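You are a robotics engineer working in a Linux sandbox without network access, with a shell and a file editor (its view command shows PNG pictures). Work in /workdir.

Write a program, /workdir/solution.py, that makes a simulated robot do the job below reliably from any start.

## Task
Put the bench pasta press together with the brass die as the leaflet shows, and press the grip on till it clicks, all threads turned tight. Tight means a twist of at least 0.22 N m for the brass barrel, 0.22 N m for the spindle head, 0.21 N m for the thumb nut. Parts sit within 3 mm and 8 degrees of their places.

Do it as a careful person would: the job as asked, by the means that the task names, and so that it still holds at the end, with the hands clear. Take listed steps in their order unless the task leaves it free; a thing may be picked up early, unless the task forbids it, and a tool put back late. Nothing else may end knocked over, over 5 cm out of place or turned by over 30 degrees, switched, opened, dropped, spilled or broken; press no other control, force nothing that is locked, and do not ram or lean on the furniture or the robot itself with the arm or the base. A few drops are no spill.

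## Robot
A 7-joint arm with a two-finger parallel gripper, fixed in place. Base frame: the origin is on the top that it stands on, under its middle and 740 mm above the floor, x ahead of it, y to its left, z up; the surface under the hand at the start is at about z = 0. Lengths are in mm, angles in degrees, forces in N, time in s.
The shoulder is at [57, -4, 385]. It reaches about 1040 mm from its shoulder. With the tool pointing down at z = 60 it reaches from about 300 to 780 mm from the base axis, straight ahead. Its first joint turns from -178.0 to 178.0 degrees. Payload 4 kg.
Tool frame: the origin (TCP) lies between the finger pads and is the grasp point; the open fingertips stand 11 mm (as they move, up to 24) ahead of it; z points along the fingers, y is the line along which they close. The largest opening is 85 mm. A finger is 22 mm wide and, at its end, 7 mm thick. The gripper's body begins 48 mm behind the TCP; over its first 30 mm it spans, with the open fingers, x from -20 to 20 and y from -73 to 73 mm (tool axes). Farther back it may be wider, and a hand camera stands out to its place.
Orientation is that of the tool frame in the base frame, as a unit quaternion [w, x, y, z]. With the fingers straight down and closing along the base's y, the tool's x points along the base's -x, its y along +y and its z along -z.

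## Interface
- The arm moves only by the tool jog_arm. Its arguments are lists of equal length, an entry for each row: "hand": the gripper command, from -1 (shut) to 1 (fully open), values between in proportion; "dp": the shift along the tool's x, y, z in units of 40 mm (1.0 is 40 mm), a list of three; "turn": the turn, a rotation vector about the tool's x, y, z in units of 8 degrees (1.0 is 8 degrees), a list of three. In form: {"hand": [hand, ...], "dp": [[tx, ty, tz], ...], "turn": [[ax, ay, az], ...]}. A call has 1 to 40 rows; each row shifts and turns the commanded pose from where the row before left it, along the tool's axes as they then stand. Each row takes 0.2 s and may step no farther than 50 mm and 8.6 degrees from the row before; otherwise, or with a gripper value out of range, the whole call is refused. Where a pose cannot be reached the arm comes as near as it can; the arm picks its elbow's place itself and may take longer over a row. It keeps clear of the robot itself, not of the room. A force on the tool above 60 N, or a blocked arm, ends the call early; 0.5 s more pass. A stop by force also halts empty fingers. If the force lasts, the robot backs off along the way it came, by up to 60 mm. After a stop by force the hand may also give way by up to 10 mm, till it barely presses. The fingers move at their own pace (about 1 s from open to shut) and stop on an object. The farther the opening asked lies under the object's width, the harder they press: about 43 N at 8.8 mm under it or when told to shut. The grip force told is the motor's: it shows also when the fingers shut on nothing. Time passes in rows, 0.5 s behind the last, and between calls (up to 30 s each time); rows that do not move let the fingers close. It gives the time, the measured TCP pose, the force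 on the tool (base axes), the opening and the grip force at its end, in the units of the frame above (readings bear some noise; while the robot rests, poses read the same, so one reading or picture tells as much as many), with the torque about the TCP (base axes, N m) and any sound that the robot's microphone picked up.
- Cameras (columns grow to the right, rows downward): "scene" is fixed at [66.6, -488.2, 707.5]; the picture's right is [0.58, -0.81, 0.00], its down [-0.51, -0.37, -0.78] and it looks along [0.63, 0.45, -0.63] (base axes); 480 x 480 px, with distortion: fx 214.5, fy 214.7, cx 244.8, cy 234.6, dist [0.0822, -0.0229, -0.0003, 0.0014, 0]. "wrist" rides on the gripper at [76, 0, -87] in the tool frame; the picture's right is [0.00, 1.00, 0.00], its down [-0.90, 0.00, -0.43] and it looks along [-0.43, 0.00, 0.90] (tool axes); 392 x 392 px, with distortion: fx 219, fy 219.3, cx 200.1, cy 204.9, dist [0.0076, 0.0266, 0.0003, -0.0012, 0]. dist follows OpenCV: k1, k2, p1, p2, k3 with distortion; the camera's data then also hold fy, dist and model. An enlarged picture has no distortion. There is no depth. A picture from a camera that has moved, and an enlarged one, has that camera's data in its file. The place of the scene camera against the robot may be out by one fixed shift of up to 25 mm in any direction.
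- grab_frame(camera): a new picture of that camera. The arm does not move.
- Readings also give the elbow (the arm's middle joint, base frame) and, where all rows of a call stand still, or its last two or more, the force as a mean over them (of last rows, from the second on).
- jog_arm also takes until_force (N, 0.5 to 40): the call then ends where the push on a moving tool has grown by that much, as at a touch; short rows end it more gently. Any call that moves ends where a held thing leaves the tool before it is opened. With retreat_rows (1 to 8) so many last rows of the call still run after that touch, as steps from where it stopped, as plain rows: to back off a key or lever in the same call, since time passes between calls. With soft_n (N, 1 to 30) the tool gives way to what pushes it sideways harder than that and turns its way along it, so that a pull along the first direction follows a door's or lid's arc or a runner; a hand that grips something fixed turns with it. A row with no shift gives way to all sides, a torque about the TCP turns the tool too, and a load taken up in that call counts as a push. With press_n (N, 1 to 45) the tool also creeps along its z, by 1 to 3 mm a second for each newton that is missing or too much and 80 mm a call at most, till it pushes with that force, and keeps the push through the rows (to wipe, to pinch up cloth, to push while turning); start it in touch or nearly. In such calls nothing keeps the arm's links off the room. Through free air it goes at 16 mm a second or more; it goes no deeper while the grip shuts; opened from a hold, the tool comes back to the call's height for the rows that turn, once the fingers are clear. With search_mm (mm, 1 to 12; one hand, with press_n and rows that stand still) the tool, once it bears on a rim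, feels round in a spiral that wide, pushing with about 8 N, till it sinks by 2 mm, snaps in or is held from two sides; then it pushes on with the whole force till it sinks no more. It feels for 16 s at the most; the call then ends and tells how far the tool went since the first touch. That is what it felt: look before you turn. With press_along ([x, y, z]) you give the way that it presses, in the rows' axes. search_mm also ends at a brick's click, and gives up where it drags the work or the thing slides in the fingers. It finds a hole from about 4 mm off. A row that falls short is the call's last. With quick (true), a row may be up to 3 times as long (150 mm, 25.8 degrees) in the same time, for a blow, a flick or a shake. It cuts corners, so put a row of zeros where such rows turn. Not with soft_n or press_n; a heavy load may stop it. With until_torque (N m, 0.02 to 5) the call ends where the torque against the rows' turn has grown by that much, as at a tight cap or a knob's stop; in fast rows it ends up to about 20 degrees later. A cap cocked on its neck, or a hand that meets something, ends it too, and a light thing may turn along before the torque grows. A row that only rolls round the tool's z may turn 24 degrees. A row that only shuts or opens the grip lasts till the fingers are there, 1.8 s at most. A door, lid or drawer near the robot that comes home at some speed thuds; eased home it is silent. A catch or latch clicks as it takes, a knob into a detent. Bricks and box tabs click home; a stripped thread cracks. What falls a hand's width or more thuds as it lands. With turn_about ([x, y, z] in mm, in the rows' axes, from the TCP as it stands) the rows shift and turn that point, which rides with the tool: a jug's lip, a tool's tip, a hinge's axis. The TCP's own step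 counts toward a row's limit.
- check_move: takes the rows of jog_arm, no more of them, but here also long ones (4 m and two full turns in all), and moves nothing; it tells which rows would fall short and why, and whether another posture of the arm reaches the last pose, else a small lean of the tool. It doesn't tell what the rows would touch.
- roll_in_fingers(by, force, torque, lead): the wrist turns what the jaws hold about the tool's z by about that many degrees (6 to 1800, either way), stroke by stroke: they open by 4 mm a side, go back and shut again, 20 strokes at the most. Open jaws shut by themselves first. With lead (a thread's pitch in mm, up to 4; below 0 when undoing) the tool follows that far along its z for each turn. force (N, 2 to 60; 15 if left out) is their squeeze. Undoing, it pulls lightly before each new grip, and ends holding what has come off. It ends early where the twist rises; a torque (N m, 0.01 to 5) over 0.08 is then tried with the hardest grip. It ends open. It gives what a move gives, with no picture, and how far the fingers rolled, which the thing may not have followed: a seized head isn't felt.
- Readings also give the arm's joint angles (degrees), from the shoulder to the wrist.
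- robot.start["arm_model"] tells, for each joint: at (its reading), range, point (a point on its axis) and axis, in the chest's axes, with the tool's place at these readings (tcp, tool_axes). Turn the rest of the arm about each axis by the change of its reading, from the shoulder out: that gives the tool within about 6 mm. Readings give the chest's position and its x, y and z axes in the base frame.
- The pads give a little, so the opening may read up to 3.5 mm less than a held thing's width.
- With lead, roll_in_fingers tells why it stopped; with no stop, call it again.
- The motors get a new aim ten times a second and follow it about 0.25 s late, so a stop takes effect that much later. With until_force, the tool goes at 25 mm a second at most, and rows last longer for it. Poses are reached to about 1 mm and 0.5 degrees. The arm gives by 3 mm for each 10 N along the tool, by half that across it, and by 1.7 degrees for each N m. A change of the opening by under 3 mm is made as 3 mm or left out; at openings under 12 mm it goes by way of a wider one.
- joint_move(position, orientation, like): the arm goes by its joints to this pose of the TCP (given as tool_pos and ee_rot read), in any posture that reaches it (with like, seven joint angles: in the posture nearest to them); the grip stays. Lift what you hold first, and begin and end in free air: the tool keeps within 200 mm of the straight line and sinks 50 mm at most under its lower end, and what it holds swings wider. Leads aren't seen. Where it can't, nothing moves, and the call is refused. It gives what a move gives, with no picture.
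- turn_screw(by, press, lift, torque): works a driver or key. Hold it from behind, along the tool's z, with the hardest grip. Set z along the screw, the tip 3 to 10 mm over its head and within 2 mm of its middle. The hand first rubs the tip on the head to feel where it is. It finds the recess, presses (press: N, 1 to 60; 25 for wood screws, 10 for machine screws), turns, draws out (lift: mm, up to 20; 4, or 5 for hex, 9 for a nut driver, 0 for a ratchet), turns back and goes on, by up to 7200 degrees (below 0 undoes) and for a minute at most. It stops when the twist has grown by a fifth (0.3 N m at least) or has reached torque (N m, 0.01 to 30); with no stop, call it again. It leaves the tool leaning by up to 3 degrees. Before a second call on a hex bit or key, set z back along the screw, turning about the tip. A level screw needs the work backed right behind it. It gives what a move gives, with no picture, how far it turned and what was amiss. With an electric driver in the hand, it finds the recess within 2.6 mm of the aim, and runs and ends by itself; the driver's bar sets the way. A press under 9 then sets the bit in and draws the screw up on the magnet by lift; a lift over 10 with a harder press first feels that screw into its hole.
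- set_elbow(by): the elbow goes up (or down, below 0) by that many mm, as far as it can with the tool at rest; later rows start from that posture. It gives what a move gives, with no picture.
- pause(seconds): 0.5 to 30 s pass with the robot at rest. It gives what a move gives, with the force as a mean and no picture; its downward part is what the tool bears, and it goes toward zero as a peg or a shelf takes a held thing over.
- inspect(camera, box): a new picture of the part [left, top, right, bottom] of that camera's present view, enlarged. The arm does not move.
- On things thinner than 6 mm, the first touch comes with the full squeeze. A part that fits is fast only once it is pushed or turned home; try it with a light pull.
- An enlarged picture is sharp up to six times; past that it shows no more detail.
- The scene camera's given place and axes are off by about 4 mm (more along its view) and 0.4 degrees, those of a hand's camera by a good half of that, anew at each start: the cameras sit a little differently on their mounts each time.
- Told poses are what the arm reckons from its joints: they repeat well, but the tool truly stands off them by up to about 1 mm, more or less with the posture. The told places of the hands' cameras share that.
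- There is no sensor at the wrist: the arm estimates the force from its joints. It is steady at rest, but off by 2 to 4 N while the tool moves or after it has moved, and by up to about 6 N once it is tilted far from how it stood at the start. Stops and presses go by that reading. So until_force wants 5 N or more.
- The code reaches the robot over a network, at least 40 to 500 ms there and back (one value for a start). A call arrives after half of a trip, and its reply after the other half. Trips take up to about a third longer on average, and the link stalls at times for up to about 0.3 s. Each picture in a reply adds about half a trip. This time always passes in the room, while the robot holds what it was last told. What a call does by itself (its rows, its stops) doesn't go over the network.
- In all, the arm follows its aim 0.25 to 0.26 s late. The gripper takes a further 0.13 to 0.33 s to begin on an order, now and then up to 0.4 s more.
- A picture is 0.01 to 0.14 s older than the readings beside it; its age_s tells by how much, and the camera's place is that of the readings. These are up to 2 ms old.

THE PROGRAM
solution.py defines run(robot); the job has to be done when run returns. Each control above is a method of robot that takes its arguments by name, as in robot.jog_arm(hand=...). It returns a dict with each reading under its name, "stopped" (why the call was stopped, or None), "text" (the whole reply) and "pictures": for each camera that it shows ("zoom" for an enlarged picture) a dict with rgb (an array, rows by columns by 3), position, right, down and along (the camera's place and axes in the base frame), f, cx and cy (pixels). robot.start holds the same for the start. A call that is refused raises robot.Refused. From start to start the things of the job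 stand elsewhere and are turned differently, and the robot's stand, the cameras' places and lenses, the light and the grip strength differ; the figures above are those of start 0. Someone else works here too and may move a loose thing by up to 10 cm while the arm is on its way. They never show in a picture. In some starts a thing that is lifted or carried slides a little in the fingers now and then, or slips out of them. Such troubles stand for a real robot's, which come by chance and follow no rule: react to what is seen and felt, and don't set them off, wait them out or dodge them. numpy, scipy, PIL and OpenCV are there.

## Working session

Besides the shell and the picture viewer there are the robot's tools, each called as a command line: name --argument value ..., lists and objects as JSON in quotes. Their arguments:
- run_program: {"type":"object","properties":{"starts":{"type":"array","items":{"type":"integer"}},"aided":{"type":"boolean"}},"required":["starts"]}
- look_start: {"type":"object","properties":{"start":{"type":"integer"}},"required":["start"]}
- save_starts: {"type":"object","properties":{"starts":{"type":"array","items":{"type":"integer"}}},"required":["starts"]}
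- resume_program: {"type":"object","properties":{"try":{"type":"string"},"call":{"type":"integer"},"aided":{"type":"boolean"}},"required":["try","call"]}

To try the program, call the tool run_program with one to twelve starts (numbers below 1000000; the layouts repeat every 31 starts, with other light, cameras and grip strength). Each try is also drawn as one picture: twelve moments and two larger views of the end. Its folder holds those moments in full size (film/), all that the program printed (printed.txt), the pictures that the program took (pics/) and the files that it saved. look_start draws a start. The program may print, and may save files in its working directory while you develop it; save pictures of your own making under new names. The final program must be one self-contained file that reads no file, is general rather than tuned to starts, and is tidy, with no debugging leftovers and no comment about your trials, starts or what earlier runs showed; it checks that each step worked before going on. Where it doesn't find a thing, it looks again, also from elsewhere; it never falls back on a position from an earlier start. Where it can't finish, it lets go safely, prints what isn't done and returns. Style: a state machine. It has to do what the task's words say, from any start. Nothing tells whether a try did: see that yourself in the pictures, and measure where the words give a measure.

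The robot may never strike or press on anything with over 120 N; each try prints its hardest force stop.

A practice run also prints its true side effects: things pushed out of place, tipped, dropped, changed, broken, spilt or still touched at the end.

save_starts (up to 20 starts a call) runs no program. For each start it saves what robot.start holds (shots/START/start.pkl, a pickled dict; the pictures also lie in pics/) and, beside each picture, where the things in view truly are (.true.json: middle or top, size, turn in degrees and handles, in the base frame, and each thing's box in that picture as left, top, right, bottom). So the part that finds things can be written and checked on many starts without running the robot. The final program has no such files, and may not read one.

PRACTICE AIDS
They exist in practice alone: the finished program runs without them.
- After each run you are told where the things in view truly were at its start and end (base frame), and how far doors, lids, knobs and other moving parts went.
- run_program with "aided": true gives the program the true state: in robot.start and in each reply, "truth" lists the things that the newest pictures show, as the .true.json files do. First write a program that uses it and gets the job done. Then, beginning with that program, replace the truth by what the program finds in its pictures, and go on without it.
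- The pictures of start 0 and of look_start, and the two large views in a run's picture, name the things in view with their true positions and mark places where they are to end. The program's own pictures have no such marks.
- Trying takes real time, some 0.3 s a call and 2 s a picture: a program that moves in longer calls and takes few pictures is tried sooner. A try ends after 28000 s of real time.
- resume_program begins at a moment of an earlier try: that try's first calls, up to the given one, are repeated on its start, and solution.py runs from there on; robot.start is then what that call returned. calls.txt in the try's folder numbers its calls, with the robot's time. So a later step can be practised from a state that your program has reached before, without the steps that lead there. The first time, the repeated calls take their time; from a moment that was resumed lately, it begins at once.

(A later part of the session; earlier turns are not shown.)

```bash
cd /workdir; cat src/20_kit.py src/65_bench.py; ls data/b063/063_start245; cat data/b063/063_start245/printed.txt | tail -20
```

```text
# ---------------------------------------------------------------- the kit
# Each part's z points up as it is mounted, from its underside.

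RING = Lathe([(22, 70), (42, 70), (42, 88), (30.2, 88), (30.2, 99), (29, 100), (23, 100), (22, 99)])
STAND = Shape(
    "stand", "red", RING,
    Block((-16.5, 63, 10), (16.5, 95, 85)), Block((-16, 36, 70), (16, 68, 85)), Block((-60, 40, 0), (60, 124, 10)))
DIE_PROFILE = [(0, 0), (19.6, 0), (21.7, 2.4), (21.7, 6), (26.5, 6), (26.5, 17), (25.5, 18), (0, 18)]
DIE = Shape("brass die", "brass", Lathe(DIE_PROFILE))
SPARE_DIE = Shape("blue die", "blue", Lathe(DIE_PROFILE))
BARREL = Shape("brass barrel", "brass", Lathe([
    (32.7, 0), (35.7, 0), (35.8, 26), (27.2, 26), (27.4, 96), (24.2, 96), (24.2, 22), (31, 22), (31, 1.6)], groove=(35.8, 22.2)))
PISTON = Shape("piston", "white", Lathe([
    (0, 0), (21.5, 0), (23.5, 2), (23.5, 19), (22.5, 20), (9, 20), (9, 41.2), (8.2, 42), (0, 42)]))
HEAD = Shape("spindle head", "brass", Lathe([
    (0, 12), (28.2, 12), (28.2, 1.6), (29.7, 0), (32.5, 0), (32.6, 15.6), (30.7, 17.6), (19.8, 17.6), (19.7, 37.7),
    (7, 37.7), (7, 66.7), (10.9, 66.7), (10.9, 70.8), (3, 70.8), (3, 92.4), (2, 93.6), (0, 93.6)], groove=(32.6, 12.1)))
SQUARE = Shape("spindle's square", "steel", Block((-5.5, -5.5, 70.8), (5.5, 5.5, 78)))
CRANK_THROW = 88.0
PIN = Shape("crank's pin", "steel", Lathe([(0, 10), (4, 10), (4, 27), (3, 28), (0, 28)], x=CRANK_THROW))
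CRANK = Shape(
    "crank arm", "steel",
    Block((-16, -12, 0), (100, 12, 10)), Block((-6.2, -6.2, -0.01), (6.2, 6.2, 10.01), hollow=True), *PIN.solids)
NUT = Shape("thumb nut", "black", Lathe([(3.4, 0), (6.9, 0), (6.9, 7), (13.8, 7), (13.8, 19), (3.4, 19)]))
GRIP = Shape("wooden grip", "beech", Lathe([
    (0, 20), (4.3, 20), (4.3, 1), (5.5, 0), (11, 0), (11.1, 20), (13.5, 36), (12.9, 47), (11.3, 50.5), (9, 52), (0, 52)],
    groove=(11.1, 19.9)))
REST = Shape(
    "crank rest", "walnut",
    Block((-34, -24, 0), (-22, 24, 12)), Block((22, -24, 0), (34, 24, 12)), Block((-24, -8, 0), (24, 8, 4)))
LEAFLET = Shape("leaflet", "paper", Block((-210, 0, 0), (210, 2, 305)))
LEAFLET_LEAN = 29
ROBOT_MOUNT = Shape(
    "robot's mount", "black",
    Block((-112, -135, 0), (112, 210, 102)), Block((-100, 130, 0), (-30, 200, 1100)), Block((10, -50, 0), (110, 50, 330)))
WALLS = Shape("walls", "grey", Block((-900, 440, -100), (900, 900, 1500)), Block((-900, -900, -100), (-590, 900, 1500)))


# ---------------------------------------------------------------- the steps of the leaflet, and what is on the bench

@dataclass
class Thread:
    """The hold for turning a part, the thread's pitch, and the twist to stop at."""

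    hold: Hold
    lead: float
    torque: float


@dataclass
class Step:
    """The heights of a part's underside as it begins to go on, as it is let go, and at home."""

    shape: Shape
    entry: float
    rest: float
    home: float
    thread: Thread = None

    @property
    def slides_home(self):
        return self.rest - self.home > 10


STEPS = [
    Step(DIE, 100, 95.5, 94),
    Step(BARREL, 112, 96, 90, Thread(hold_at(Z * 80, 54.8, 12), 2, 0.42)),
    Step(PISTON, 186, 158, 112),
    Step(HEAD, 186, 179.3, 173.4, Thread(hold_at(Z * 31, 39, 6), 2, 0.42)),
    Step(CRANK, 267, 244.3, 244.3),
    Step(NUT, 267, 259.6, 254.3, Thread(hold_at(Z * 15, 27.6, 6), 1, 0.33)),
    Step(GRIP, 272.3, 256.3, 254.3)]
STEP_OF = {step.shape: step for step in STEPS}


class Bench:
    """What is known of the things on the bench."""

    def __init__(self):
        self.fixtures = {ROBOT_MOUNT: Thing(ROBOT_MOUNT, np.eye(4))}
        self.mounted = {}
        self.loose = {}
        self.upset = set()
        self.missed = []
        self.homes = {}
        self.fallen = False

    @property
    def stand(self):
        return self.fixtures[STAND]

    @property
    def stack(self):
        return [self.stand, *self.mounted.values()]

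    def set_stand(self, stand):
        self.fixtures.update({STAND: stand, WALLS: Thing(WALLS, stand.pose)})

    def things(self, without=None):
        everything = [*self.fixtures.values(), *self.mounted.values(), *self.loose.values()]
        return [thing for thing in everything if thing.shape is not without]

    def hiders(self, *without):
        """The things that may stand between the camera and some others."""
        return [thing for thing in self.things(WALLS) if thing.shape not in without]

    def standing(self):
        """The tall things that stay where they are."""
        return self.hiders(REST, *self.loose)

    def on_table(self, point):
        x, y, _ = carry(inverse(self.stand.pose), point)
        return -600 < x < 620 and -415 < y < 420

    def table_marks(self):
        """Points spread over those parts of the table that have nothing on them or over them."""
        grid = carry(self.stand.pose, np.array([(x, y, 15.0) for x in range(-560, 601, 60) for y in range(-390, 391, 60)]))
        return grid[clearance(grid[:, None] + Z * np.arange(0, 300, 30)[:, None], 0.0, self.standing()) > 20]

    def deceptive(self, thing):
        """Whether a thing was twice not found at a place where it had seemed to be."""
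        return sum(other.shape is thing.shape and math.dist(other.middle, thing.middle) < 25 for other in self.missed) > 1

    def knocked(self, thing):
        """Whether a part that was taken to be undisturbed has changed its place since another one fell."""
        before = self.loose.get(thing.shape)
        moved = before is None or math.dist(before.middle, thing.middle) > 4
        return self.fallen and moved and thing.shape in STEP_OF.keys() - self.upset

    def note(self, thing):
        """Takes down where a loose thing is; whatever was thought to be there has gone."""
        self.loose = {shape: other for shape, other in self.loose.items() if np.linalg.norm(other.middle - thing.middle) > 20}
        self.loose[thing.shape] = thing
        self.note_home(thing)

    def note_fall(self, shape):
        """Takes down that a part has fallen: it may lie in any way now, and may have knocked other things away."""
        self.upset.add(shape)
        self.fallen = True

    def note_home(self, thing):
        """Takes down where a thing stands that is no part of the press, unless a falling part may have moved it already."""
        if thing.shape not in STEP_OF and not self.fallen:
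            self.homes.setdefault(thing.shape, thing)

    def way_home(self, thing):
        """The shift and the turn that bring such a thing back to where it stood."""
        home = self.homes[thing.shape]
        yaw = wrap(bearing(home.pose[:3, 0]) - bearing(thing.pose[:3, 0]), 180) if thing.shape in ANGULAR else 0.0
        return home.place - thing.place, yaw

    def seats(self, shape, height):
        """The poses that a part can have at a height over its place, in sets, the best set first."""
        place = carry(self.mounted[CRANK].pose, X * CRANK_THROW) if shape is GRIP else self.stand.place
        place = place * [1, 1, 0] + Z * height
        if shape is not CRANK:
            return [np.array([pose(place, turn(Z, yaw)) for yaw in range(0, 360, 15)])]
        shown = bearing(self.stand.pose[:3, 0])
        nearest = shown + wrap(bearing(self.mounted[HEAD].pose[:3, 0]) - shown, 90)
        return [np.array([pose(place, turn(Z, nearest + yaw)) for yaw in yaws]) for yaws in ((0,), (90, 180, 270))]

    def free_spot(self, part):
        """A free piece of the table in easy reach where a part could be left."""
        grid = carry(self.stand.pose, np.array([(x, y, 0.0) for x in range(-400, 401, 30) for y in range(-280, 141, 30)]))
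        room = clearance(grid[:, None] + Z * [[10], [90]], 0.0, self.things(part.shape), 150.0)
        awkward = unhandiness(grid) + np.abs(np.linalg.norm(grid, axis=1) - BEST_REACH) / 4
        return grid[np.argmax(room - awkward - np.linalg.norm(grid - part.middle, axis=1) / 15)]

    def homing(self, thing):
        """The free poses at and round the place where a thing stood, in sets, the nearest first."""
        shift, yaw = self.way_home(thing)
        axes, sets = turn(Z, yaw + bearing(thing.pose[:3, 0])), []
        for off, sides in ((0, [0]), (15, range(0, 360, 30)), (30, range(0, 360, 30))):
            goals = [pose(thing.place + shift + heading(side) * off + Z * 2.5, axes) for side in sides]
            room = clearance(np.array([carry(goal, thing.shape.corners) for goal in goals]), 0.0, self.things(thing.shape))
            sets.append(np.array(goals)[room > 2])
        return [goals for goals in sets if len(goals)]

    def parking(self, part):
        """The poses in which a part could be left on the table, in sets, the handiest first.

        The crank may also be left on a slant, from which it sinks flat.
        """
        if part.shape in self.homes:
            return self.homing(part)
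        spot, sets = self.free_spot(part), []
        lies = [lie[:2] for lie in LIES[part.shape]]
        if part.shape is CRANK:
            lies += [(tilt, 0) for tilt in (30, -30, 50, -50, 65, -65)] + [(0, 55), (0, -55)]
        for tilt, roll in sorted(lies, key=lambda lie: abs(lie[0]) + 1.3 * abs(lie[1])):
            spins = range(0, 360, 15) if tilt % 180 and part.shape is not CRANK else [0]
            rests = [resting(part.shape, tilt, roll, 2.5) @ pose(axes=turn(Z, spin)) for spin in spins]
            sets.append(np.array([pose(spot, turn(Z, yaw)) @ rest for yaw in range(0, 360, 15) for rest in rests]))
        return sets


calls.txt
film
film.png
pics
printed.txt
solution.py
Not done: piston, spindle head, crank arm, thumb nut, wooden grip; the piston does not sit right.
```

```bash
cd /workdir; cat src/50_arm.py; sed -n 135,215p data/b063/063_start245/calls.txt | cut -c1-230
```

```text
# ---------------------------------------------------------------- the arm itself

import time  #D
np.set_printoptions(precision=1,suppress=True,linewidth=250)  #D
def log(*a):  #D
    with open('log.txt','a') as f: print(*a,file=f)  #D
KNOWN=('text','t','tool_pos','ee_rot','wrist_force','torque','opening','grip_force','joint angles','elbow',"joints allow a turn about the tool's z of",'chest position','chest axes','truth','pictures','mean force')  #D
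COUNT=[0,0]  #D
SEEN=[]  #D
class Setback(Exception):
    """A step did not go as planned."""


class Refusal(Setback):
    """The robot would not take an order."""


class Arm:
    """Moves the robot, and takes pictures with the hand's camera."""

    ROW_TIME = 0.2

    def __init__(self, robot):
        self.robot = robot
        self.reading = robot.start
        self.model = Kinematics(robot.start)
        self.asked_opening = WIDEST
        self.aim = self.tool
        self.lens = robot.start["pictures"]["wrist"]
        self.told_mount = inverse(self.tool) @ self.camera_of(self.lens)
        self.mount_error = np.eye(4)
        self.heard = ""

    @staticmethod
    def camera_of(picture):
        axes = np.column_stack([picture["right"], picture["down"], picture["along"]])
        return pose(picture["position"], Rot.from_matrix(axes).as_matrix())

    @property
    def tool(self):
        w, x, y, z = self.reading["ee_rot"]
        return pose(self.reading["tool_pos"], Rot.from_quat([x, y, z, w]).as_matrix())

    @property
    def joints(self):
        return np.array(self.reading["joint angles"])

    @property
    def opening(self):
        return self.reading["opening"]

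    @property
    def mount(self):
        """The camera's pose in the tool frame."""
        return self.told_mount @ self.mount_error

    def call(self, control, **arguments):
        """Runs one of the robot's controls; gives the reason why it was stopped, if it was."""
        try:
            self.reading = getattr(self.robot, control)(**arguments)
        except self.robot.Refused as refusal:
            log('REFUSED',COUNT[0],control,refusal,np.round(self.joints).astype(int).tolist(),np.round(arguments.get('like',[])).astype(int).tolist(),np.round(arguments.get('position',[])),self.reading['tool_pos'])  #D
            raise Refusal(f"{control} was refused: {refusal}") from refusal
        COUNT[0]+=1; log('>>',COUNT[0],control,{k:v for k,v in arguments.items() if k not in('hand','dp','turn','like','position','orientation','press_along')},len(arguments.get('dp',[])),self.reading['t'],self.reading['tool_pos'],self.reading['wrist_force'],self.reading['torque'][2],self.reading['opening'],np.round(self.joints).astype(int).tolist(),{k:str(v)[:110] for k,v in self.reading.items() if k not in KNOWN and v is not None and not k.startswith('stopped in')})  #D
        self.heard += str(self.reading.get("heard") or "")
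        return self.reading["stopped"] or next((line for line in self.reading if line.startswith("out of reach")), None)

    def jog(self, steps, **options):
        """Runs rows, each given as a shift in mm and a rotation vector in degrees along the tool's axes."""
        steps = np.reshape(steps, (-1, 6))
        hand = float(np.clip(2 * self.asked_opening / WIDEST - 1, -1, 1))
        for first in range(0, len(steps), 40):
            rows = steps[first:first + 40]
            stopped = self.call("jog_arm", hand=[hand] * len(rows), dp=(rows[:, :3] / 40).tolist(),
                                turn=(rows[:, 3:] / 8).tolist(), **options)
            if stopped or "press_n" in options:
                self.aim = self.tool
            else:
                for row in rows:
                    self.aim = self.aim @ twist(row)
            if stopped:
                return stopped
        return None

    def glide(self, goal, speed=100.0, **options):
        """Goes to a tool pose in a straight line."""
        change = inverse(self.aim) @ goal
        swing = Rot.from_matrix(change[:3, :3]).as_rotvec(degrees=True)
        far, wide = gap(self.aim, goal)
        count = max(1, math.ceil(far / (speed * self.ROW_TIME)), math.ceil(wide / 6))
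        steps = [np.append(change[:3, 3] @ Rot.from_rotvec(swing * k / count, degrees=True).as_matrix(), swing) / count
                 for k in range(count)]
        return self.jog(steps, **options)

    def set_opening(self, opening):
        self.asked_opening = float(np.clip(opening, 0, WIDEST))
        self.jog(np.zeros((3, 6)))

    def swing(self, q):
        """Goes by the joints to a posture; tells whether the robot found a way."""
        goal = self.model.tools(q[None])[0]
        x, y, z, w = Rot.from_matrix(goal[:3, :3]).as_quat().tolist()
        try:
            stopped = self.call("joint_move", position=goal[:3, 3].tolist(), orientation=[w, x, y, z], like=q.tolist())
        except Refusal:
            return False
        self.aim = self.tool if stopped else goal
        if stopped:
            raise Setback(f"the arm was stopped on its way: {stopped}")
        return True

    def trail(self, q):
        """Leads the tool by rows along the way that a joint move to the posture q would give it."""
        path = np.linspace(self.joints, q, 100)
        tools, steps, at, last = self.model.tools(path), [], self.aim, 0
        for k in range(1, len(path)):
            ahead = min(k + 1, len(path) - 1)
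            far, wide = gap(at, tools[ahead])
            if k == ahead or far > 38 or wide > 7.5 or np.abs(path[ahead] - path[last]).max() > 9:
                change = inverse(at) @ tools[k]
                steps.append(np.append(change[:3, 3], Rot.from_matrix(change[:3, :3]).as_rotvec(degrees=True)))
                at, last = tools[k], k
        stopped = self.jog(steps)
        if stopped:
            raise Setback(f"the arm was stopped on its way: {stopped}")

    def advance(self, q, halvings=2):
        """Goes to a posture; where the robot finds no way it does so by halves, and in the end by rows."""
        if self.swing(q):
            return
        if halvings:
            self.advance((self.joints + q) / 2, halvings - 1)
            self.advance(q, halvings - 1)
        else:
            self.trail(q)
            if np.abs(self.joints - q).max() > 8:
                self.swing(q)

    def follow(self, stops):
        """Passes through postures, in legs that keep the tool near a straight line; tells whether the arm kept to them."""
        start = self.joints
        for stop in stops:
            for legs in range(1, 9):
                path = self.model.forward(np.linspace(start, stop, 8 * legs + 1))[0]
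                pieces = [path[8 * k:8 * k + 9] for k in range(legs)]
                if all(np.linalg.norm(p - np.linspace(p[0], p[-1], 9), axis=1).max() < 120
                       and p[:, 2].min() > min(p[0, 2], p[-1, 2]) - 25 for p in pieces):
                    break
            for q in np.linspace(start, stop, legs + 1)[1:]:
                self.advance(q)
                if np.abs(self.joints - q).max() > 25:
                    return False
            start = stop
        return True

    def rewind(self, tool, posture):
        """Turns the hand round its own axis to a pose, and brings the arm back to a posture like the given one."""
        legs = math.ceil(np.abs(self.joints - posture)[:6].max() / 13 + 0.01)
        q = np.linspace(self.joints, posture, legs + 1)[1:]
        axes = [axes_from(tool[:3, 2], R[:, 0]) for R in self.model.forward(q)[1][:-1]] + [tool[:3, :3]]
        for via, R in zip(self.model.polish(q, tool[:3, 3], np.array(axes))[0], axes):
            if not self.swing(via):
                self.glide(pose(tool[:3, 3], R))

    def stroke(self, angle, **options):
        """Turns what lies between the jaws and lets go of it; gives the reason why it ended early, if it did."""
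        stopped = self.call("roll_in_fingers", by=angle, force=25, **options)
        self.aim, self.asked_opening = self.tool, self.opening
        return stopped

    def picture(self, point=None, radius=None):
        """A view from the hand's camera: all that it sees, or enlarged round a point."""
        size = np.array(self.lens["rgb"].shape[1::-1])
        middle, half = size / 2, size.min() / 2 - 1
        if point is not None:
            local = carry(inverse(self.tool @ self.mount), point)
            scale = self.lens["f"] / max(local[2], 30)
            half = np.clip(radius * scale, size.min() / 12, half)
            middle = np.clip([self.lens["cx"], self.lens["cy"]] + scale * local[:2], half, size - 1 - half)
        box = [int(round(v)) for v in (*(middle - half), *(middle + half))]
        reply = self.robot.inspect(camera="wrist", box=box)
        shot = reply["pictures"]["zoom"]
        view = View(shot["rgb"], shot["f"], (shot["cx"] - 0.5, shot["cy"] - 0.5), self.camera_of(shot) @ self.mount_error)
        view.blocked = view.cover([fingers(self.tool, self.opening)], border=round(2 + shot["f"] / 150))
        COUNT[0]+=1; COUNT[1]+=1; view.n=COUNT[0]; view.tool=self.tool; view.opening=self.opening; view.truth={t['name']:t for t in reply.get('truth',[])}; SEEN.append(view); del SEEN[:-8]  #D
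        return view


135 378.4 s jog_arm
136 378.9 s inspect
137 379.4 s inspect
138 380.6 s inspect
139 381.0 s inspect
140 381.6 s inspect
141 382.3 s inspect
142 387.9 s joint_move
143 388.1 s inspect
144 399.3 s jog_arm
145 401.1 s joint_move
146 401.3 s inspect
147 402.7 s jog_arm
148 405.1 s jog_arm
149 407.2 s jog_arm
150 410.9 s jog_arm
151 411.1 s inspect
152 413.1 s joint_move
153 416.0 s joint_move
154 417.4 s joint_move
155 417.6 s inspect
156 419.5 s jog_arm
157 423.1 s jog_arm
158 423.3 s inspect
159 425.7 s jog_arm
160 427.1 s jog_arm
161 431.8 s joint_move
162 433.3 s joint_move
163 433.6 s inspect
164 435.4 s joint_move
165 435.8 s inspect
166 439.4 s joint_move
167 442.2 s joint_move
168 442.4 s inspect
169 467.9 s pause
170 471.0 s joint_move
171 472.5 s joint_move
172 472.8 s inspect
173 474.6 s joint_move
174 474.9 s inspect
175 479.2 s joint_move
176 482.8 s joint_move
177 484.1 s joint_move
178 484.4 s inspect
179 504.9 s jog_arm
180 506.9 s joint_move
181 508.3 s joint_move
182 511.3 s jog_arm
183 515.8 s jog_arm
184 517.8 s jog_arm
185 520.4 s jog_arm
186 522.2 s joint_move
187 524.8 s joint_move
188 525.0 s inspect
189 527.1 s joint_move
190 527.3 s inspect
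191 531.7 s joint_move
192 533.9 s joint_move
193 534.2 s inspect
194 560.6 s jog_arm
195 562.6 s joint_move
196 564.0 s joint_move
197 567.2 s jog_arm
198 571.8 s jog_arm
199 573.9 s jog_arm
200 576.4 s jog_arm
201 578.3 s joint_move
202 580.8 s joint_move
203 581.0 s inspect
204 582.9 s joint_move
205 583.1 s inspect
206 586.8 s joint_move
207 589.1 s joint_move
208 589.3 s inspect
209 615.8 s jog_arm
210 617.8 s joint_move
211 619.2 s joint_move
212 622.2 s jog_arm
213 626.7 s jog_arm
214 628.8 s jog_arm
215 631.4 s jog_arm
```

```bash
cd /workdir; cat dev/zv.py; cat dev/t_res.py; cat dev/t_restore.py; cat src/55_debug.py; cat dev/build.sh; ls data/b063/063_start245/pics | sed -n 1,400p | grep -E '^(15[0-9]|16[0-9]|17[0-9])'
```

```text
"""views of a final-build try, by call number"""
import sys; sys.path[:0]=['/workdir/dev']
from off import *
import json
def views(run,upto=None):
    d=(glob.glob(f'/workdir/runs/{run}')+glob.glob(f'/workdir/data/b*/{run}'))[0]
    L=[l.split() for l in open(f'{d}/calls.txt')]; ins=[int(l[0]) for l in L if l[-1]=='inspect']
    P=sorted(glob.glob(f'{d}/pics/*_zoom.png')); out={}
    w=json.load(open(f'{d}/pics/000_wrist.json'))
    for n,f in list(zip(ins,P))[:upto]:
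        s=json.load(open(f[:-3]+'json')); v=View(cv2.imread(f)[...,::-1].copy(),s['f'],(s['cx']-.5,s['cy']-.5),Arm.camera_of(s))
        along=unit([-.43,0,.9]); mount=pose(CAMERA_PLACE,np.column_stack([Y,np.cross(along,Y),along]))
        v.tool=v.camera@inverse(mount); v.blocked=v.cover([fingers(v.tool,85)],border=round(2+s['f']/150)); out[n]=v
    return out
import pickle
def resumed(robot):
    now=robot.start; robot.start=pickle.load(open('/workdir/shots/1/start.pkl','rb')); x=X1(robot); a=x.a
    a.call('pause',seconds=.5); a.aim=a.tool; a.asked_opening=a.opening
    a.mount_error=np.array([[1.0, 0.00247, 2e-05, -1.04914], [-0.00247, 0.99999, 0.0047, 2.10747], [-1e-05, -0.0047, 0.99999, 2.16179], [0.0, 0.0, 0.0, 1.0]])
    a.mount_error[:3,:3]=Rot.from_matrix(a.mount_error[:3,:3]).as_matrix()
    c=np.array([389.5,299.8,0]); x.W[STAND]=Thing(STAND,pose(c)); x.W[DIE]=Thing(DIE,pose(c+Z*94)); x.W[BARREL]=Thing(BARREL,pose(c+Z*90))
    return x,a,c
import glob
def restore(robot,run,n):
    SH={s.name:s for s in globals().values() if isinstance(s,Shape)}
    d=(glob.glob(f'/workdir/data/r{run}/dbg')+glob.glob(f'/workdir/runs/{run}_*/dbg'))[0]
    first=pickle.load(open(d+'/000_ck_FIND_STAND.pkl','rb')); c=pickle.load(open(glob.glob(f'{d}/{n:03d}_ck_*.pkl')[0],'rb'))
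    robot.start=first['start']; j=Job(robot); a=j.arm; b=j.bench; COUNT[0]=n; JOB[:]=[j]
    a.call('pause',seconds=.5)
    for k in ('fixtures','mounted','loose'): setattr(b,k,{SH[s]:Thing(SH[s],p) for s,p in c[k].items()})
    b.upset={SH[s] for s in c['upset']}; j.secured={SH[s] for s in c['secured']}
    j.held=c['held'] and Thing(SH[c['held'][0]],c['held'][1])
    for k,v in c['job'].items(): setattr(j,k,v)
    for k,v in c['arm'].items(): setattr(a,k,v)
    return j,State[c['state']]
import pickle, os  #D
def note(tag,view,things,result,*more):  #D
    log(tag,view.n,things[-1].shape.name,'score',round(result.score,2),'len',round(result.length),*more)  #D
    os.makedirs('dbg',exist_ok=True)  #D
    im=np.ascontiguousarray((255*(view.rgb[...,::-1]/255.)**.8).astype('u1')); im[view.blocked>0]//=2  #D
    _,px,_=view.trace(things,5/view.scale(things[-1].middle))  #D
    for p in px: cv2.circle(im,tuple(np.round(p*8).astype(int).tolist()),5,(0,255,0),-1,cv2.LINE_AA,3)  #D
    cv2.putText(im,f'{view.n} {tag} {result.score:.2f}',(3,14),0,.5,(0,255,255),1); cv2.imwrite(f'dbg/{view.n:03d}_{tag}.jpg',im)  #D
    pickle.dump(dict(png=cv2.imencode('.png',view.rgb)[1],focal=view.focal,centre=view.centre,camera=view.camera,blocked=np.packbits(view.blocked),tool=view.tool,opening=view.opening,things=[(t.shape.name,t.pose) for t in things],world=[(t.shape.name,t.pose) for t in JOB[0].bench.things()],held=JOB[0].held and (JOB[0].held.shape.name,JOB[0].held.pose,JOB[0].held_width)),open(f'dbg/{view.n:03d}_{tag}.pkl','wb'))  #D
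JOB=[]  #D
def checkpoint(job,state):  #D
    JOB[:]=[job]; os.makedirs('dbg',exist_ok=True); T=lambda d:{k.name:v.pose for k,v in d.items()}; b=job.bench; a=job.arm  #D
    pickle.dump(dict(state=state.name,fixtures=T(b.fixtures),mounted=T(b.mounted),loose=T(b.loose),upset=[s.name for s in b.upset],secured=[s.name for s in job.secured],held=job.held and (job.held.shape.name,job.held.pose),job={k:getattr(job,k) for k in ('held_width','calibrated','checked','failed_grasps','last_seen','setbacks')},arm={k:getattr(a,k) for k in ('asked_opening','aim','mount_error','heard')},joints=a.joints,start={k:v for k,v in a.robot.start.items() if k!='pictures'}|{'pictures':{'wrist':a.lens}} if COUNT[0]==0 else None),open(f'dbg/{COUNT[0]:03d}_ck_{state.name}.pkl','wb'))  #D
#!/bin/bash
# build.sh [extras]: debug build; build.sh final: stripped build
cd /workdir; cat src/*.py > lib.py
if [ "$1" = final ]; then grep -v '  #D$' lib.py > solution.py; else cat lib.py $@ > solution.py; fi
162_zoom.json
162_zoom.png
173_zoom.json
173_zoom.png
174_zoom.json
174_zoom.png
175_zoom.json
175_zoom.png
176_zoom.json
176_zoom.png
177_zoom.json
177_zoom.png
178_zoom.json
178_zoom.png
```

```bash
cd /workdir; cat src/35_find.py
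```

```text
# ---------------------------------------------------------------- finding things on the table

def resting(shape, tilt=0.0, roll=0.0, lift=0.0):
    """A shape lying on the table with its middle over the origin, tipped towards x."""
    axes = turn(Y, tilt) @ turn(X, roll)
    middle = axes @ shape.middle
    return pose((-middle[0], -middle[1], lift - (shape.corners @ axes[2]).min()), axes)


def against_table(view):
    """Each pixel's colour as the logarithm of its ratio to the bare table round it."""
    colour = np.log(cv2.GaussianBlur(view.rgb.astype(np.float32), (0, 0), 0.7) + 8)
    tint = colour - colour.mean(2, keepdims=True)
    wooden = (view.blocked == 0) & (tint[..., 0] > tint[..., 1]) & (tint[..., 1] > tint[..., 2])
    if wooden.sum() < 100:
        return np.zeros_like(colour)
    ratio = colour - np.median(colour[wooden], axis=0)
    shrink = max(1.0, view.focal / view.eye[2] * 8)
    for limit in (2.5, 1.5):
        bare = (unlikeness(ratio) < limit) & (view.blocked == 0)
        sums = np.dstack([colour, np.ones(bare.shape, np.float32)]) * bare[..., None]
        sums = cv2.resize(sums, None, fx=1 / shrink, fy=1 / shrink, interpolation=cv2.INTER_AREA)
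        sums = cv2.GaussianBlur(sums, (0, 0), 3) + 0.05 * cv2.GaussianBlur(sums, (0, 0), 12) + 1e-3 * sums.mean((0, 1))
        ratio = colour - cv2.resize(sums[..., :3] / (sums[..., 3:] + 1e-9), bare.shape[::-1])
    return ratio


def unlikeness(ratio):
    """Over one where a colour is more than the table's grain or a shadow."""
    light = ratio.mean(-1)
    tint = np.linalg.norm(ratio - light[..., None], axis=-1)
    return np.hypot(tint / 0.07, light / np.where(light > 0, 0.16, 0.26))


# Ranges of brightness, of green over red and of blue over green, all against the table.
COLOURS = {
    "red": [((-9, 9), (-9, -0.15), (0.05, 9))],
    "blue": [((-9, 9), (0.42, 9), (0.3, 9))],
    "brass": [((-9, 9), (-0.3, 0.3), (-9, -0.19)), ((0.7, 9), (0, 0.42), (-9, 0.3))],
    "white": [((0.4, 9), (0.06, 0.42), (0.02, 0.45))],
    "paper": [((0.25, 9), (0.03, 0.42), (0, 0.45))],
    "steel": [((-9, 9), (0.08, 0.42), (0.05, 0.45))],
    "black": [((-9, 0.3), (0.08, 0.42), (0.05, 0.45))],
    "beech": [((0.14, 0.75), (-0.15, 0.1), (-0.28, 0.02))],
    "walnut": [((-9, -0.1), (-0.2, 0.12), (-0.1, 0.2))]}


def colour_masks(view):
    """For each of the colours, the pixels that have it."""
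    ratio = against_table(view)
    measures = ratio.mean(2), ratio[..., 1] - ratio[..., 0], ratio[..., 2] - ratio[..., 1]
    within = lambda box: np.all([(low < m) & (m < high) for m, (low, high) in zip(measures, box)], axis=0)
    return {name: np.any([within(box) for box in boxes], axis=0) & (view.blocked == 0) for name, boxes in COLOURS.items()}


def spots(view, strength, size, height, least):
    """The places on a level where a map has its blobs of about some size, the strongest first."""
    sigma = size * view.focal / (view.eye[2] - height) / 2
    smooth = cv2.GaussianBlur(strength.astype(np.float32), (0, 0), sigma)
    blobs = smooth - 0.8 * cv2.GaussianBlur(smooth, (0, 0), 4 * sigma)
    window = np.ones((2 * math.ceil(1.5 * sigma) + 1,) * 2, np.uint8)
    rows, columns = np.nonzero((blobs >= cv2.dilate(blobs, window)) & (blobs > least))
    order = np.argsort(-blobs[rows, columns])
    return view.on_level(np.column_stack([columns, rows])[order], height)


class Scan:
    """A view made ready for trying many outlines at many places."""

    BINS = 12

    def __init__(self, view, point, grain):
        """`grain` is the size that a pixel is to have at the point, in mm."""
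        factor = min(1.0, 1 / (grain * view.scale(point)))
        size = tuple(round(factor * n) for n in view.rgb.shape[1::-1])
        factor = size[0] / view.rgb.shape[1]
        shrink = lambda picture: cv2.resize(picture, size, interpolation=cv2.INTER_AREA)
        self.view = View(shrink(view.rgb), view.focal * factor, (view.centre + 0.5) * factor - 0.5, view.camera)
        self.grain = 1 / self.view.scale(point)
        self.margin = max(size)
        unseen = shrink(view.blocked.astype(np.float32)) > 0
        dx, dy = self.view.slopes(1.0)
        maps = []
        for nx, ny, _ in (heading(180 * k / self.BINS) for k in range(self.BINS)):
            across, along = np.linalg.norm(dx * nx + dy * ny, axis=2), np.linalg.norm(dx * ny - dy * nx, axis=2)
            clear = np.maximum(across - 2 * along - 1.5, 0)
            maps.append(cv2.GaussianBlur(cv2.dilate(clear / (clear + 3), np.ones((3, 3))), (0, 0), 1.0))
        self.colours = {name: shrink(mask.astype(np.float32)) for name, mask in colour_masks(view).items()}
        maps += self.colours.values()
        maps = np.where(unseen, 0.3, maps).astype(np.float32)
        self.maps = np.pad(maps, [(0, 0)] + [(self.margin, self.margin)] * 2, constant_values=0.3)

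    def _sums(self, layers, pixels, shifts):
        _, height, width = self.maps.shape
        cells = np.round(pixels).astype(int) + self.margin
        index = (layers * height + cells[:, 1]) * width + cells[:, 0]
        return self.maps.take(index[:, None] + shifts @ [1, width], mode="clip").mean(0)

    def likeness(self, thing, shifts):
        """How well a thing's edges and colour fit the picture at each of some shifts in pixels."""
        view = self.view
        points, tangents = outline([thing], view.eye, 4 * self.grain)
        pixels = view.project(points)
        along = view.project(points + 0.1 * tangents) - pixels
        bins = np.round(np.arctan2(along[:, 0], -along[:, 1]) / np.pi * self.BINS).astype(int) % self.BINS
        inside = view.cover([thing])
        round_it = cv2.dilate(inside, np.ones((11, 11))) - cv2.dilate(inside, np.ones((5, 5)))
        if min(inside.sum(), round_it.sum()) < 20:
            return np.zeros(len(shifts))
        score = self._sums(bins, pixels, shifts)
        layer = self.BINS + list(COLOURS).index(thing.shape.colour)
        for mask, weight in ((inside, 0.5), (round_it, -0.3)):
            cells = np.argwhere(mask)[:, ::-1]
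            score += weight * self._sums(layer, cells[::len(cells) // 60 + 1], shifts)
        return score

    def slide(self, thing, span):
        """Slides a thing over the table by up to `span`; gives how well it fits at the best place, and that thing."""
        steps = np.arange(-math.ceil(span / self.grain / 2), math.ceil(span / self.grain / 2) + 1) * 2
        shifts = np.stack(np.meshgrid(steps, steps), -1).reshape(-1, 2)
        score = self.likeness(thing, shifts)
        found = self.view.on_level(self.view.project(thing.middle) + shifts[np.argmax(score)], thing.middle[2])
        return float(score.max()), thing.moved(pose(found - thing.middle))

    def area(self, colour, point, radius):
        """How many square mm near a point have a colour."""
        disc = np.zeros(self.view.blocked.shape, np.float32)
        cv2.circle(disc, self.view.project(point).astype(int).tolist(), int(radius / self.grain), 1, -1)
        return (disc * self.colours[colour]).sum() * self.grain ** 2

    def best(self, shape, rest, point, span, yaws, keep=2):
        """The best few ways, well apart in their turn, that a shape could rest near a point."""
        point = self.view.on_level(self.view.project(point), carry(rest, shape.middle)[2]) * [1, 1, 0]
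        tried = [(*self.slide(Thing(shape, pose(point, turn(Z, yaw)) @ rest), span), yaw) for yaw in yaws]
        kept = []
        for score, thing, yaw in sorted(tried, key=lambda entry: -entry[0]):
            if len(kept) < keep and all(abs(wrap(yaw - other)) > 45 for _, _, other in kept):
                kept.append((score, thing, yaw))
        return [entry[:2] for entry in kept]


# The ways that each part can lie, as (tilt, roll, number of turns to try); the usual way comes first.
LIES = {
    DIE: [(0, 0, 1), (180, 0, 1), (97, 0, 24)],
    SPARE_DIE: [(0, 0, 1)],
    BARREL: [(96.9, 0, 36), (0, 0, 1), (180, 0, 1)],
    PISTON: [(0, 0, 1), (90, 0, 24), (123, 0, 24)],
    HEAD: [(111.1, 0, 36), (0, 0, 1)],
    CRANK: [(0, 0, 36), (0, 90, 36), (0, -90, 36), (-10, 180, 36)],
    NUT: [(0, 0, 1), (180, 0, 1), (90, 0, 18), (45, 0, 18)],
    GRIP: [(86, 0, 24), (0, 0, 1), (180, 0, 1)]}


def settle(thing, views, reach, hiders=()):
    """Fits a thing that lies on the table; gives it at its measured pose, and the Fit.

    A crank with its pin up may also lie on its rest or lean on it, and either way round.
    """
    starts = [(thing, [5, 5, 0, 0, 0, 6], 0.0)]
    if thing.shape is CRANK and thing.axis[2] > 0.8:
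        starts, pixel = [], views[0].project(thing.middle)
        for yaw in bearing(thing.pose[:3, 0]) + np.array([0, 180]):
            for tilt, lift, give in ((0, 0, 0), (0, 12, 0), (18, 0, 1), (-18, 0, 1)):
                lie = pose(axes=turn(Z, yaw)) @ resting(CRANK, tilt, 0, lift)
                point = views[0].on_level(pixel, carry(lie, CRANK.middle)[2]) * [1, 1, 0]
                starts.append((Thing(CRANK, pose(point) @ lie), [5, 5, give, 2 * give, 2 * give, 6], 0.03 * give + lift / 1000))
    tries = []
    for start, slack, doubt in starts:
        result = fit([start], views, pose(start.middle), slack, reach, hiders)
        tries.append((result.score - doubt, start.moved(result.motion), result))
    return max(tries, key=lambda entry: entry[0])[1:]


def right_way_up(thing, views, hiders):
    """A thing as it is, or a crank turned over if its pin speaks for that; its plate looks the same from both faces."""
    def evidence(crank):
        pin = Thing(PIN, crank.pose)
        result = fit([pin], views, pose(pin.middle), [0.7, 0.7, 0.5, 0, 0, 0], 0.7, [crank, *hiders])
        return (result.score - 0.3) * result.length + 6 * min(crank.bottom + 4, 0)

    if thing.shape is not CRANK:
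        return thing
    return max(thing, Thing(CRANK, thing.pose @ about(Z * 5, turn(X, 180))), key=evidence)


def refine(thing, views, hiders):
    """Fits a thing in views from several sides, where it may also lean on something; gives it, and the Fit."""
    shifts = (0, -7, 7) if thing.shape is CRANK else (0,)
    thing, result = max((settle(thing.moved(pose(thing.pose[:3, 0] * shift)), views, 4, hiders) for shift in shifts),
                        key=lambda entry: entry[1].score)
    starts = [thing]
    if thing.shape is CRANK:
        starts += [thing.moved(about(thing.middle, turn(heading(side), 12) @ turn(thing.axis, flip)))
                   for side in range(0, 360, 90) for flip in (0, 180)]
    tries = [(fit([start], views, pose(start.middle), [4, 4, 4, 5, 5, 5], 5, hiders), start) for start in starts]
    free_fit, start = max(tries, key=lambda entry: entry[0].score)
    free = right_way_up(start.moved(free_fit.motion), views, hiders)
    alike = abs(free.middle[2] - thing.middle[2]) < 3 and angle_between(free.axis, thing.axis) < 4
    if free.axis @ thing.axis < 0 or (not alike and free_fit.score > result.score + 0.04):
        return free.moved(pose(Z * max(0, -free.bottom))), free_fit
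    return thing, result


def recognise(view, point, shapes, upset=()):
    """The thing that lies near a point, with its Fit, or None.

    Shapes in `upset` may lie in any way, and in a shadow, where the pale ones show by their edges alone.
    """
    scan, guesses = Scan(view, point, 1.0), []
    for shape in shapes:
        if (shape in upset and shape.colour in ("white", "beech")) or scan.area(shape.colour, point, 45) > 3 * shape.radius:
            for tilt, roll, turns in LIES[shape][:None if shape in upset else 1]:
                guesses += scan.best(shape, resting(shape, tilt, roll), point, 36, np.arange(turns) * 360 / turns)
    guesses = sorted((entry for entry in guesses if view.share_shown(entry[1]) > 0.3), key=lambda entry: -entry[0])
    found = []
    for likeness, guess in guesses[:5]:
        if likeness > max(0.35 if guess.shape in upset else 0.45, guesses[0][0] - 0.35):
            thing, result = settle(guess, [view], 3)
            if thing.shape in upset and result.score < 0.55:
                thing, result = refine(thing, [view], ())
            needed = 0.65 if thing.shape in (BARREL, HEAD) else 0.85
            if result.score + 0.35 * likeness > needed and view.share_shown(thing) > 0.35:
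                found.append((thing, result))
    return max(found, key=lambda entry: entry[1].evidence, default=None)


def recognise_perched(shape, views, point, stack):
    """A part that lies on the press in any way with its middle near a point, or None; the edges of the press are left out."""
    for view in views:
        _, pixels, _ = view.trace(stack, 1 / view.scale(point))
        for pixel in np.round(pixels).astype(int).tolist():
            cv2.circle(view.blocked, pixel, round(1.2 * view.scale(point)), 1, -1)
    scans = [Scan(view, point, 1.3) for view in views]

    def best_near(things, span, step, keep):
        offsets, tried = np.mgrid[(slice(-span, span + 1, step),) * 3].reshape(3, -1).T, []
        for thing in things:
            likeness = 0
            for scan in scans:
                shifts = np.round((scan.view.project(thing.middle + offsets) - scan.view.project(thing.middle)) / 2).astype(int)
                _, first, back = np.unique(shifts @ [1, 10000], return_index=True, return_inverse=True)
                likeness = likeness + scan.likeness(thing, 2 * shifts[first])[back] / len(scans)
            tried.append((likeness.max(), thing.moved(pose(offsets[np.argmax(likeness)]))))
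        return sorted(tried, key=lambda entry: -entry[0])[:keep]

    turns = [turn(Z, side) @ turn(Y, tilt) @ turn(Z, spin)
             for tilt in np.arange(0, 181, 22.5) for side in np.linspace(0, 360, 1 + round(15 * heading(tilt)[1]), endpoint=False)
             for spin in range(0, 360 if shape is CRANK else 1, 20)]
    guesses = best_near([Thing(shape, pose(point - axes @ shape.middle, axes)) for axes in turns], 48, 4, 30)
    found = []
    for likeness, guess in best_near([guess for _, guess in guesses], 12, 2, 10):
        for reach in (6, 3):
            result = fit([guess], views, pose(guess.middle), [4, 4, 4, 8, 8, 8], reach, stack)
            guess = guess.moved(result.motion)
        room = clearance(carry(guess.pose, shape.corners)[None], 0.0, stack)[0]
        log('perch',round(likeness,2),round(result.score,2),round(result.length),round(room,1),guess.middle-point,round(angle_between(guess.axis,Z)))  #D
        if result.score > 0.57 and -3 < room < 6:
            found.append((result.evidence, guess))
    return max(found, key=lambda entry: entry[0], default=(0, None))[1]


def recognise_rest(view, point, hiders):
    """The crank's rest if it is within 90 mm of a point, or None; it is too like the table to make a spot."""
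    tries = [settle(guess, [view], 3, hiders)
             for _, guess in Scan(view, point, 1.3).best(REST, resting(REST), point, 90, range(0, 180, 10), 3)]
    rest, result = max(tries, key=lambda entry: entry[1].evidence)
    log('rest?', [(np.round(t.place[:2]).tolist(), round(r.score, 2), round(r.length)) for t, r in tries])  #D
    return rest if result.length > 230 and (result.score - 0.35) * result.length > 55 else None


def likely_parts(view, known):
    """The places in a view that could be parts other than the known ones."""
    colours = colour_masks(view)
    marks = np.any([colours[shape.colour] for shape in LIES], axis=0)
    return spots(view, marks & (view.cover(known, 3) == 0), 26, 15, 0.08)


def likely_stands(view):
    """The places in a view that could be the red stand."""
    return spots(view, colour_masks(view)["red"], 70, 50, 0.08)[:3]


def recognise_stand(view, point):
    """The stand if it is near a point, or None."""
    scan = Scan(view, point, 2.2)
    (_, stand), = scan.best(STAND, resting(STAND), point, 50, range(0, 360, 10), 1)
    likeness, stand = scan.slide(stand, 10)
    result = fit([stand], [view], pose(stand.middle), [8, 8, 0, 0, 0, 8], 5)
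    return stand.moved(result.motion) if likeness > 0.6 and result.score > 0.5 else None


def recognise_leaflet(views, stand):
    """The leaflet that is propped up behind the stand."""
    view = max(views, key=lambda view: view.camera[:3, 2] @ stand.pose[:3, 1])
    point = carry(stand.pose, 255 * Y + 133 * Z)
    scan, yaws = Scan(view, point, 4), bearing(stand.pose[:3, 0]) + np.arange(-28, 29, 4)
    for span in (170, 50):
        (_, leaflet), = scan.best(LEAFLET, resting(LEAFLET, 0, -LEAFLET_LEAN), point, span, yaws, 1)
        point = leaflet.middle
    return leaflet.moved(fit([leaflet], views, pose(point), [20, 20, 0, 0, 0, 5], 12, [stand]).motion)


def measure_between_pads(part, view, pads, hiders):
    """Fits a held part, which may have slid or swivelled between the pads; gives it, and the Fit.

    The less of the part shows, the more it is trusted to be where it was.
    """
    def attempt(slide, swivel, give):
        start = part.moved(about(pads[:3, 3], turn(pads[:3, 1], swivel)) @ pose(part.axis * slide))
        slack = [give, min(give, 0.7), give, 1, min(2 * give, 4), min(give, 1.5)]
        result = fit([start], [view], pads, slack, max(give, 1), hiders)
        seen = start.moved(result.motion)
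        far, wide = gap(pads, seen.pose @ inverse(part.pose) @ pads)
        shown = min(1.0, result.length / (8 * part.shape.radius))
        return (result.score - 0.4) * shown - 0.015 * far - 0.04 * math.log1p(wide / 4), seen, result

    tries = [attempt(0, swivel, give) for swivel, give in ((0, 0.3), (0, 2), (0, 5), (-12, 3), (12, 3))]
    for swivels in ((0, -14, 14, -28, 28), (-42, 42, -56, 56, -70, 70, -84, 84)):
        if max(tries, key=lambda entry: entry[0])[2].score < 0.55:
            tries += [attempt(slide, swivel, 4) for slide in (0, -9, 9, -18, 18) for swivel in swivels]
    measure_between_pads.tries=[round(t[2].score,2) for t in tries[:5]],len(tries)  #D
    return max(tries, key=lambda entry: entry[0])[1:]


def shows_white(piston, view, hiders):
    """Whether a view has the piston's colour at its top, where an empty barrel would show brass."""
    circles = [heading(side) * r + Z * z for side in range(0, 360, 20) for r, z in ((5, 42), (15, 20))]
    points = carry(piston.pose, np.array(circles))
    pixels = view.project(points[in_sight(points, view.eye, hiders)])
    columns, rows = np.round(pixels[view.shows(pixels)]).astype(int).T
    _, green, blue = view.rgb[rows, columns].T + 8.0
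    return np.sum(green < 1.5 * blue) > len(rows) / 2


def measure_mounted(part, views, hiders):
    """Fits a part on the press, where it may also sit high or askew; gives it, and the Fit."""
    starts = [(part, 1, 0.0)]
    if len(views) > 1:
        starts += [(part.moved(pose(Z * rise)), 4, 0.08) for rise in (8, 18, 32, 48)]
        starts += [(part.moved(pose(Z * 10) @ about(part.place, turn(heading(side), 14))), 4, 0.08) for side in range(0, 360, 90)]
    if part.shape is CRANK:
        starts.append((part.moved(about(part.place, turn(part.pose[:3, 1], 7))), 1, 0.0))
    tries = []
    for start, give, doubt in starts:
        result = fit([start], views, start.pose, [give, give, 2 + give, 2 * give, 2 * give, 3], 1.5 + give, hiders)
        tries.append((result.score - doubt, start.moved(result.motion), result))
    _, seen, result = max(tries, key=lambda entry: entry[0])
    return right_way_up(seen, views, hiders), result
```

```bash
cd /workdir; python dev/seq.py 063_start245 151 193 4 380; ls tmp/m.png; cat dev/seq.py
```

```text
tmp/m.png
import glob,cv2,sys,numpy as np
# seq.py RUN FIRST LAST COLS SIZE: zoom pictures by call number; red label = a pause came just before
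run,a,b,cols,size=sys.argv[1],*map(int,sys.argv[2:6])
L=[l.split() for l in open(f'/workdir/runs/{run}/calls.txt')]
ins=[int(l[0]) for l in L if l[-1]=='inspect']; pa=[int(l[0]) for l in L if l[-1]=='pause']; P=sorted(glob.glob(f'/workdir/runs/{run}/pics/*_zoom.png')); ims=[]
for k,(n,f) in enumerate(zip(ins,P)):
    if a<=n<=b:
        im=cv2.resize(cv2.imread(f),(size,size),interpolation=cv2.INTER_AREA)
        cv2.putText(im,str(n),(3,14),0,.5,(0,0,255) if any(ins[k-1]<p<n for p in pa) else (0,255,255),1); ims.append(im)
ims+=[ims[0]*0]*(-len(ims)%cols)
cv2.imwrite('/workdir/tmp/m.png',np.vstack([np.hstack(ims[k:k+cols]) for k in range(0,len(ims),cols)]))
```

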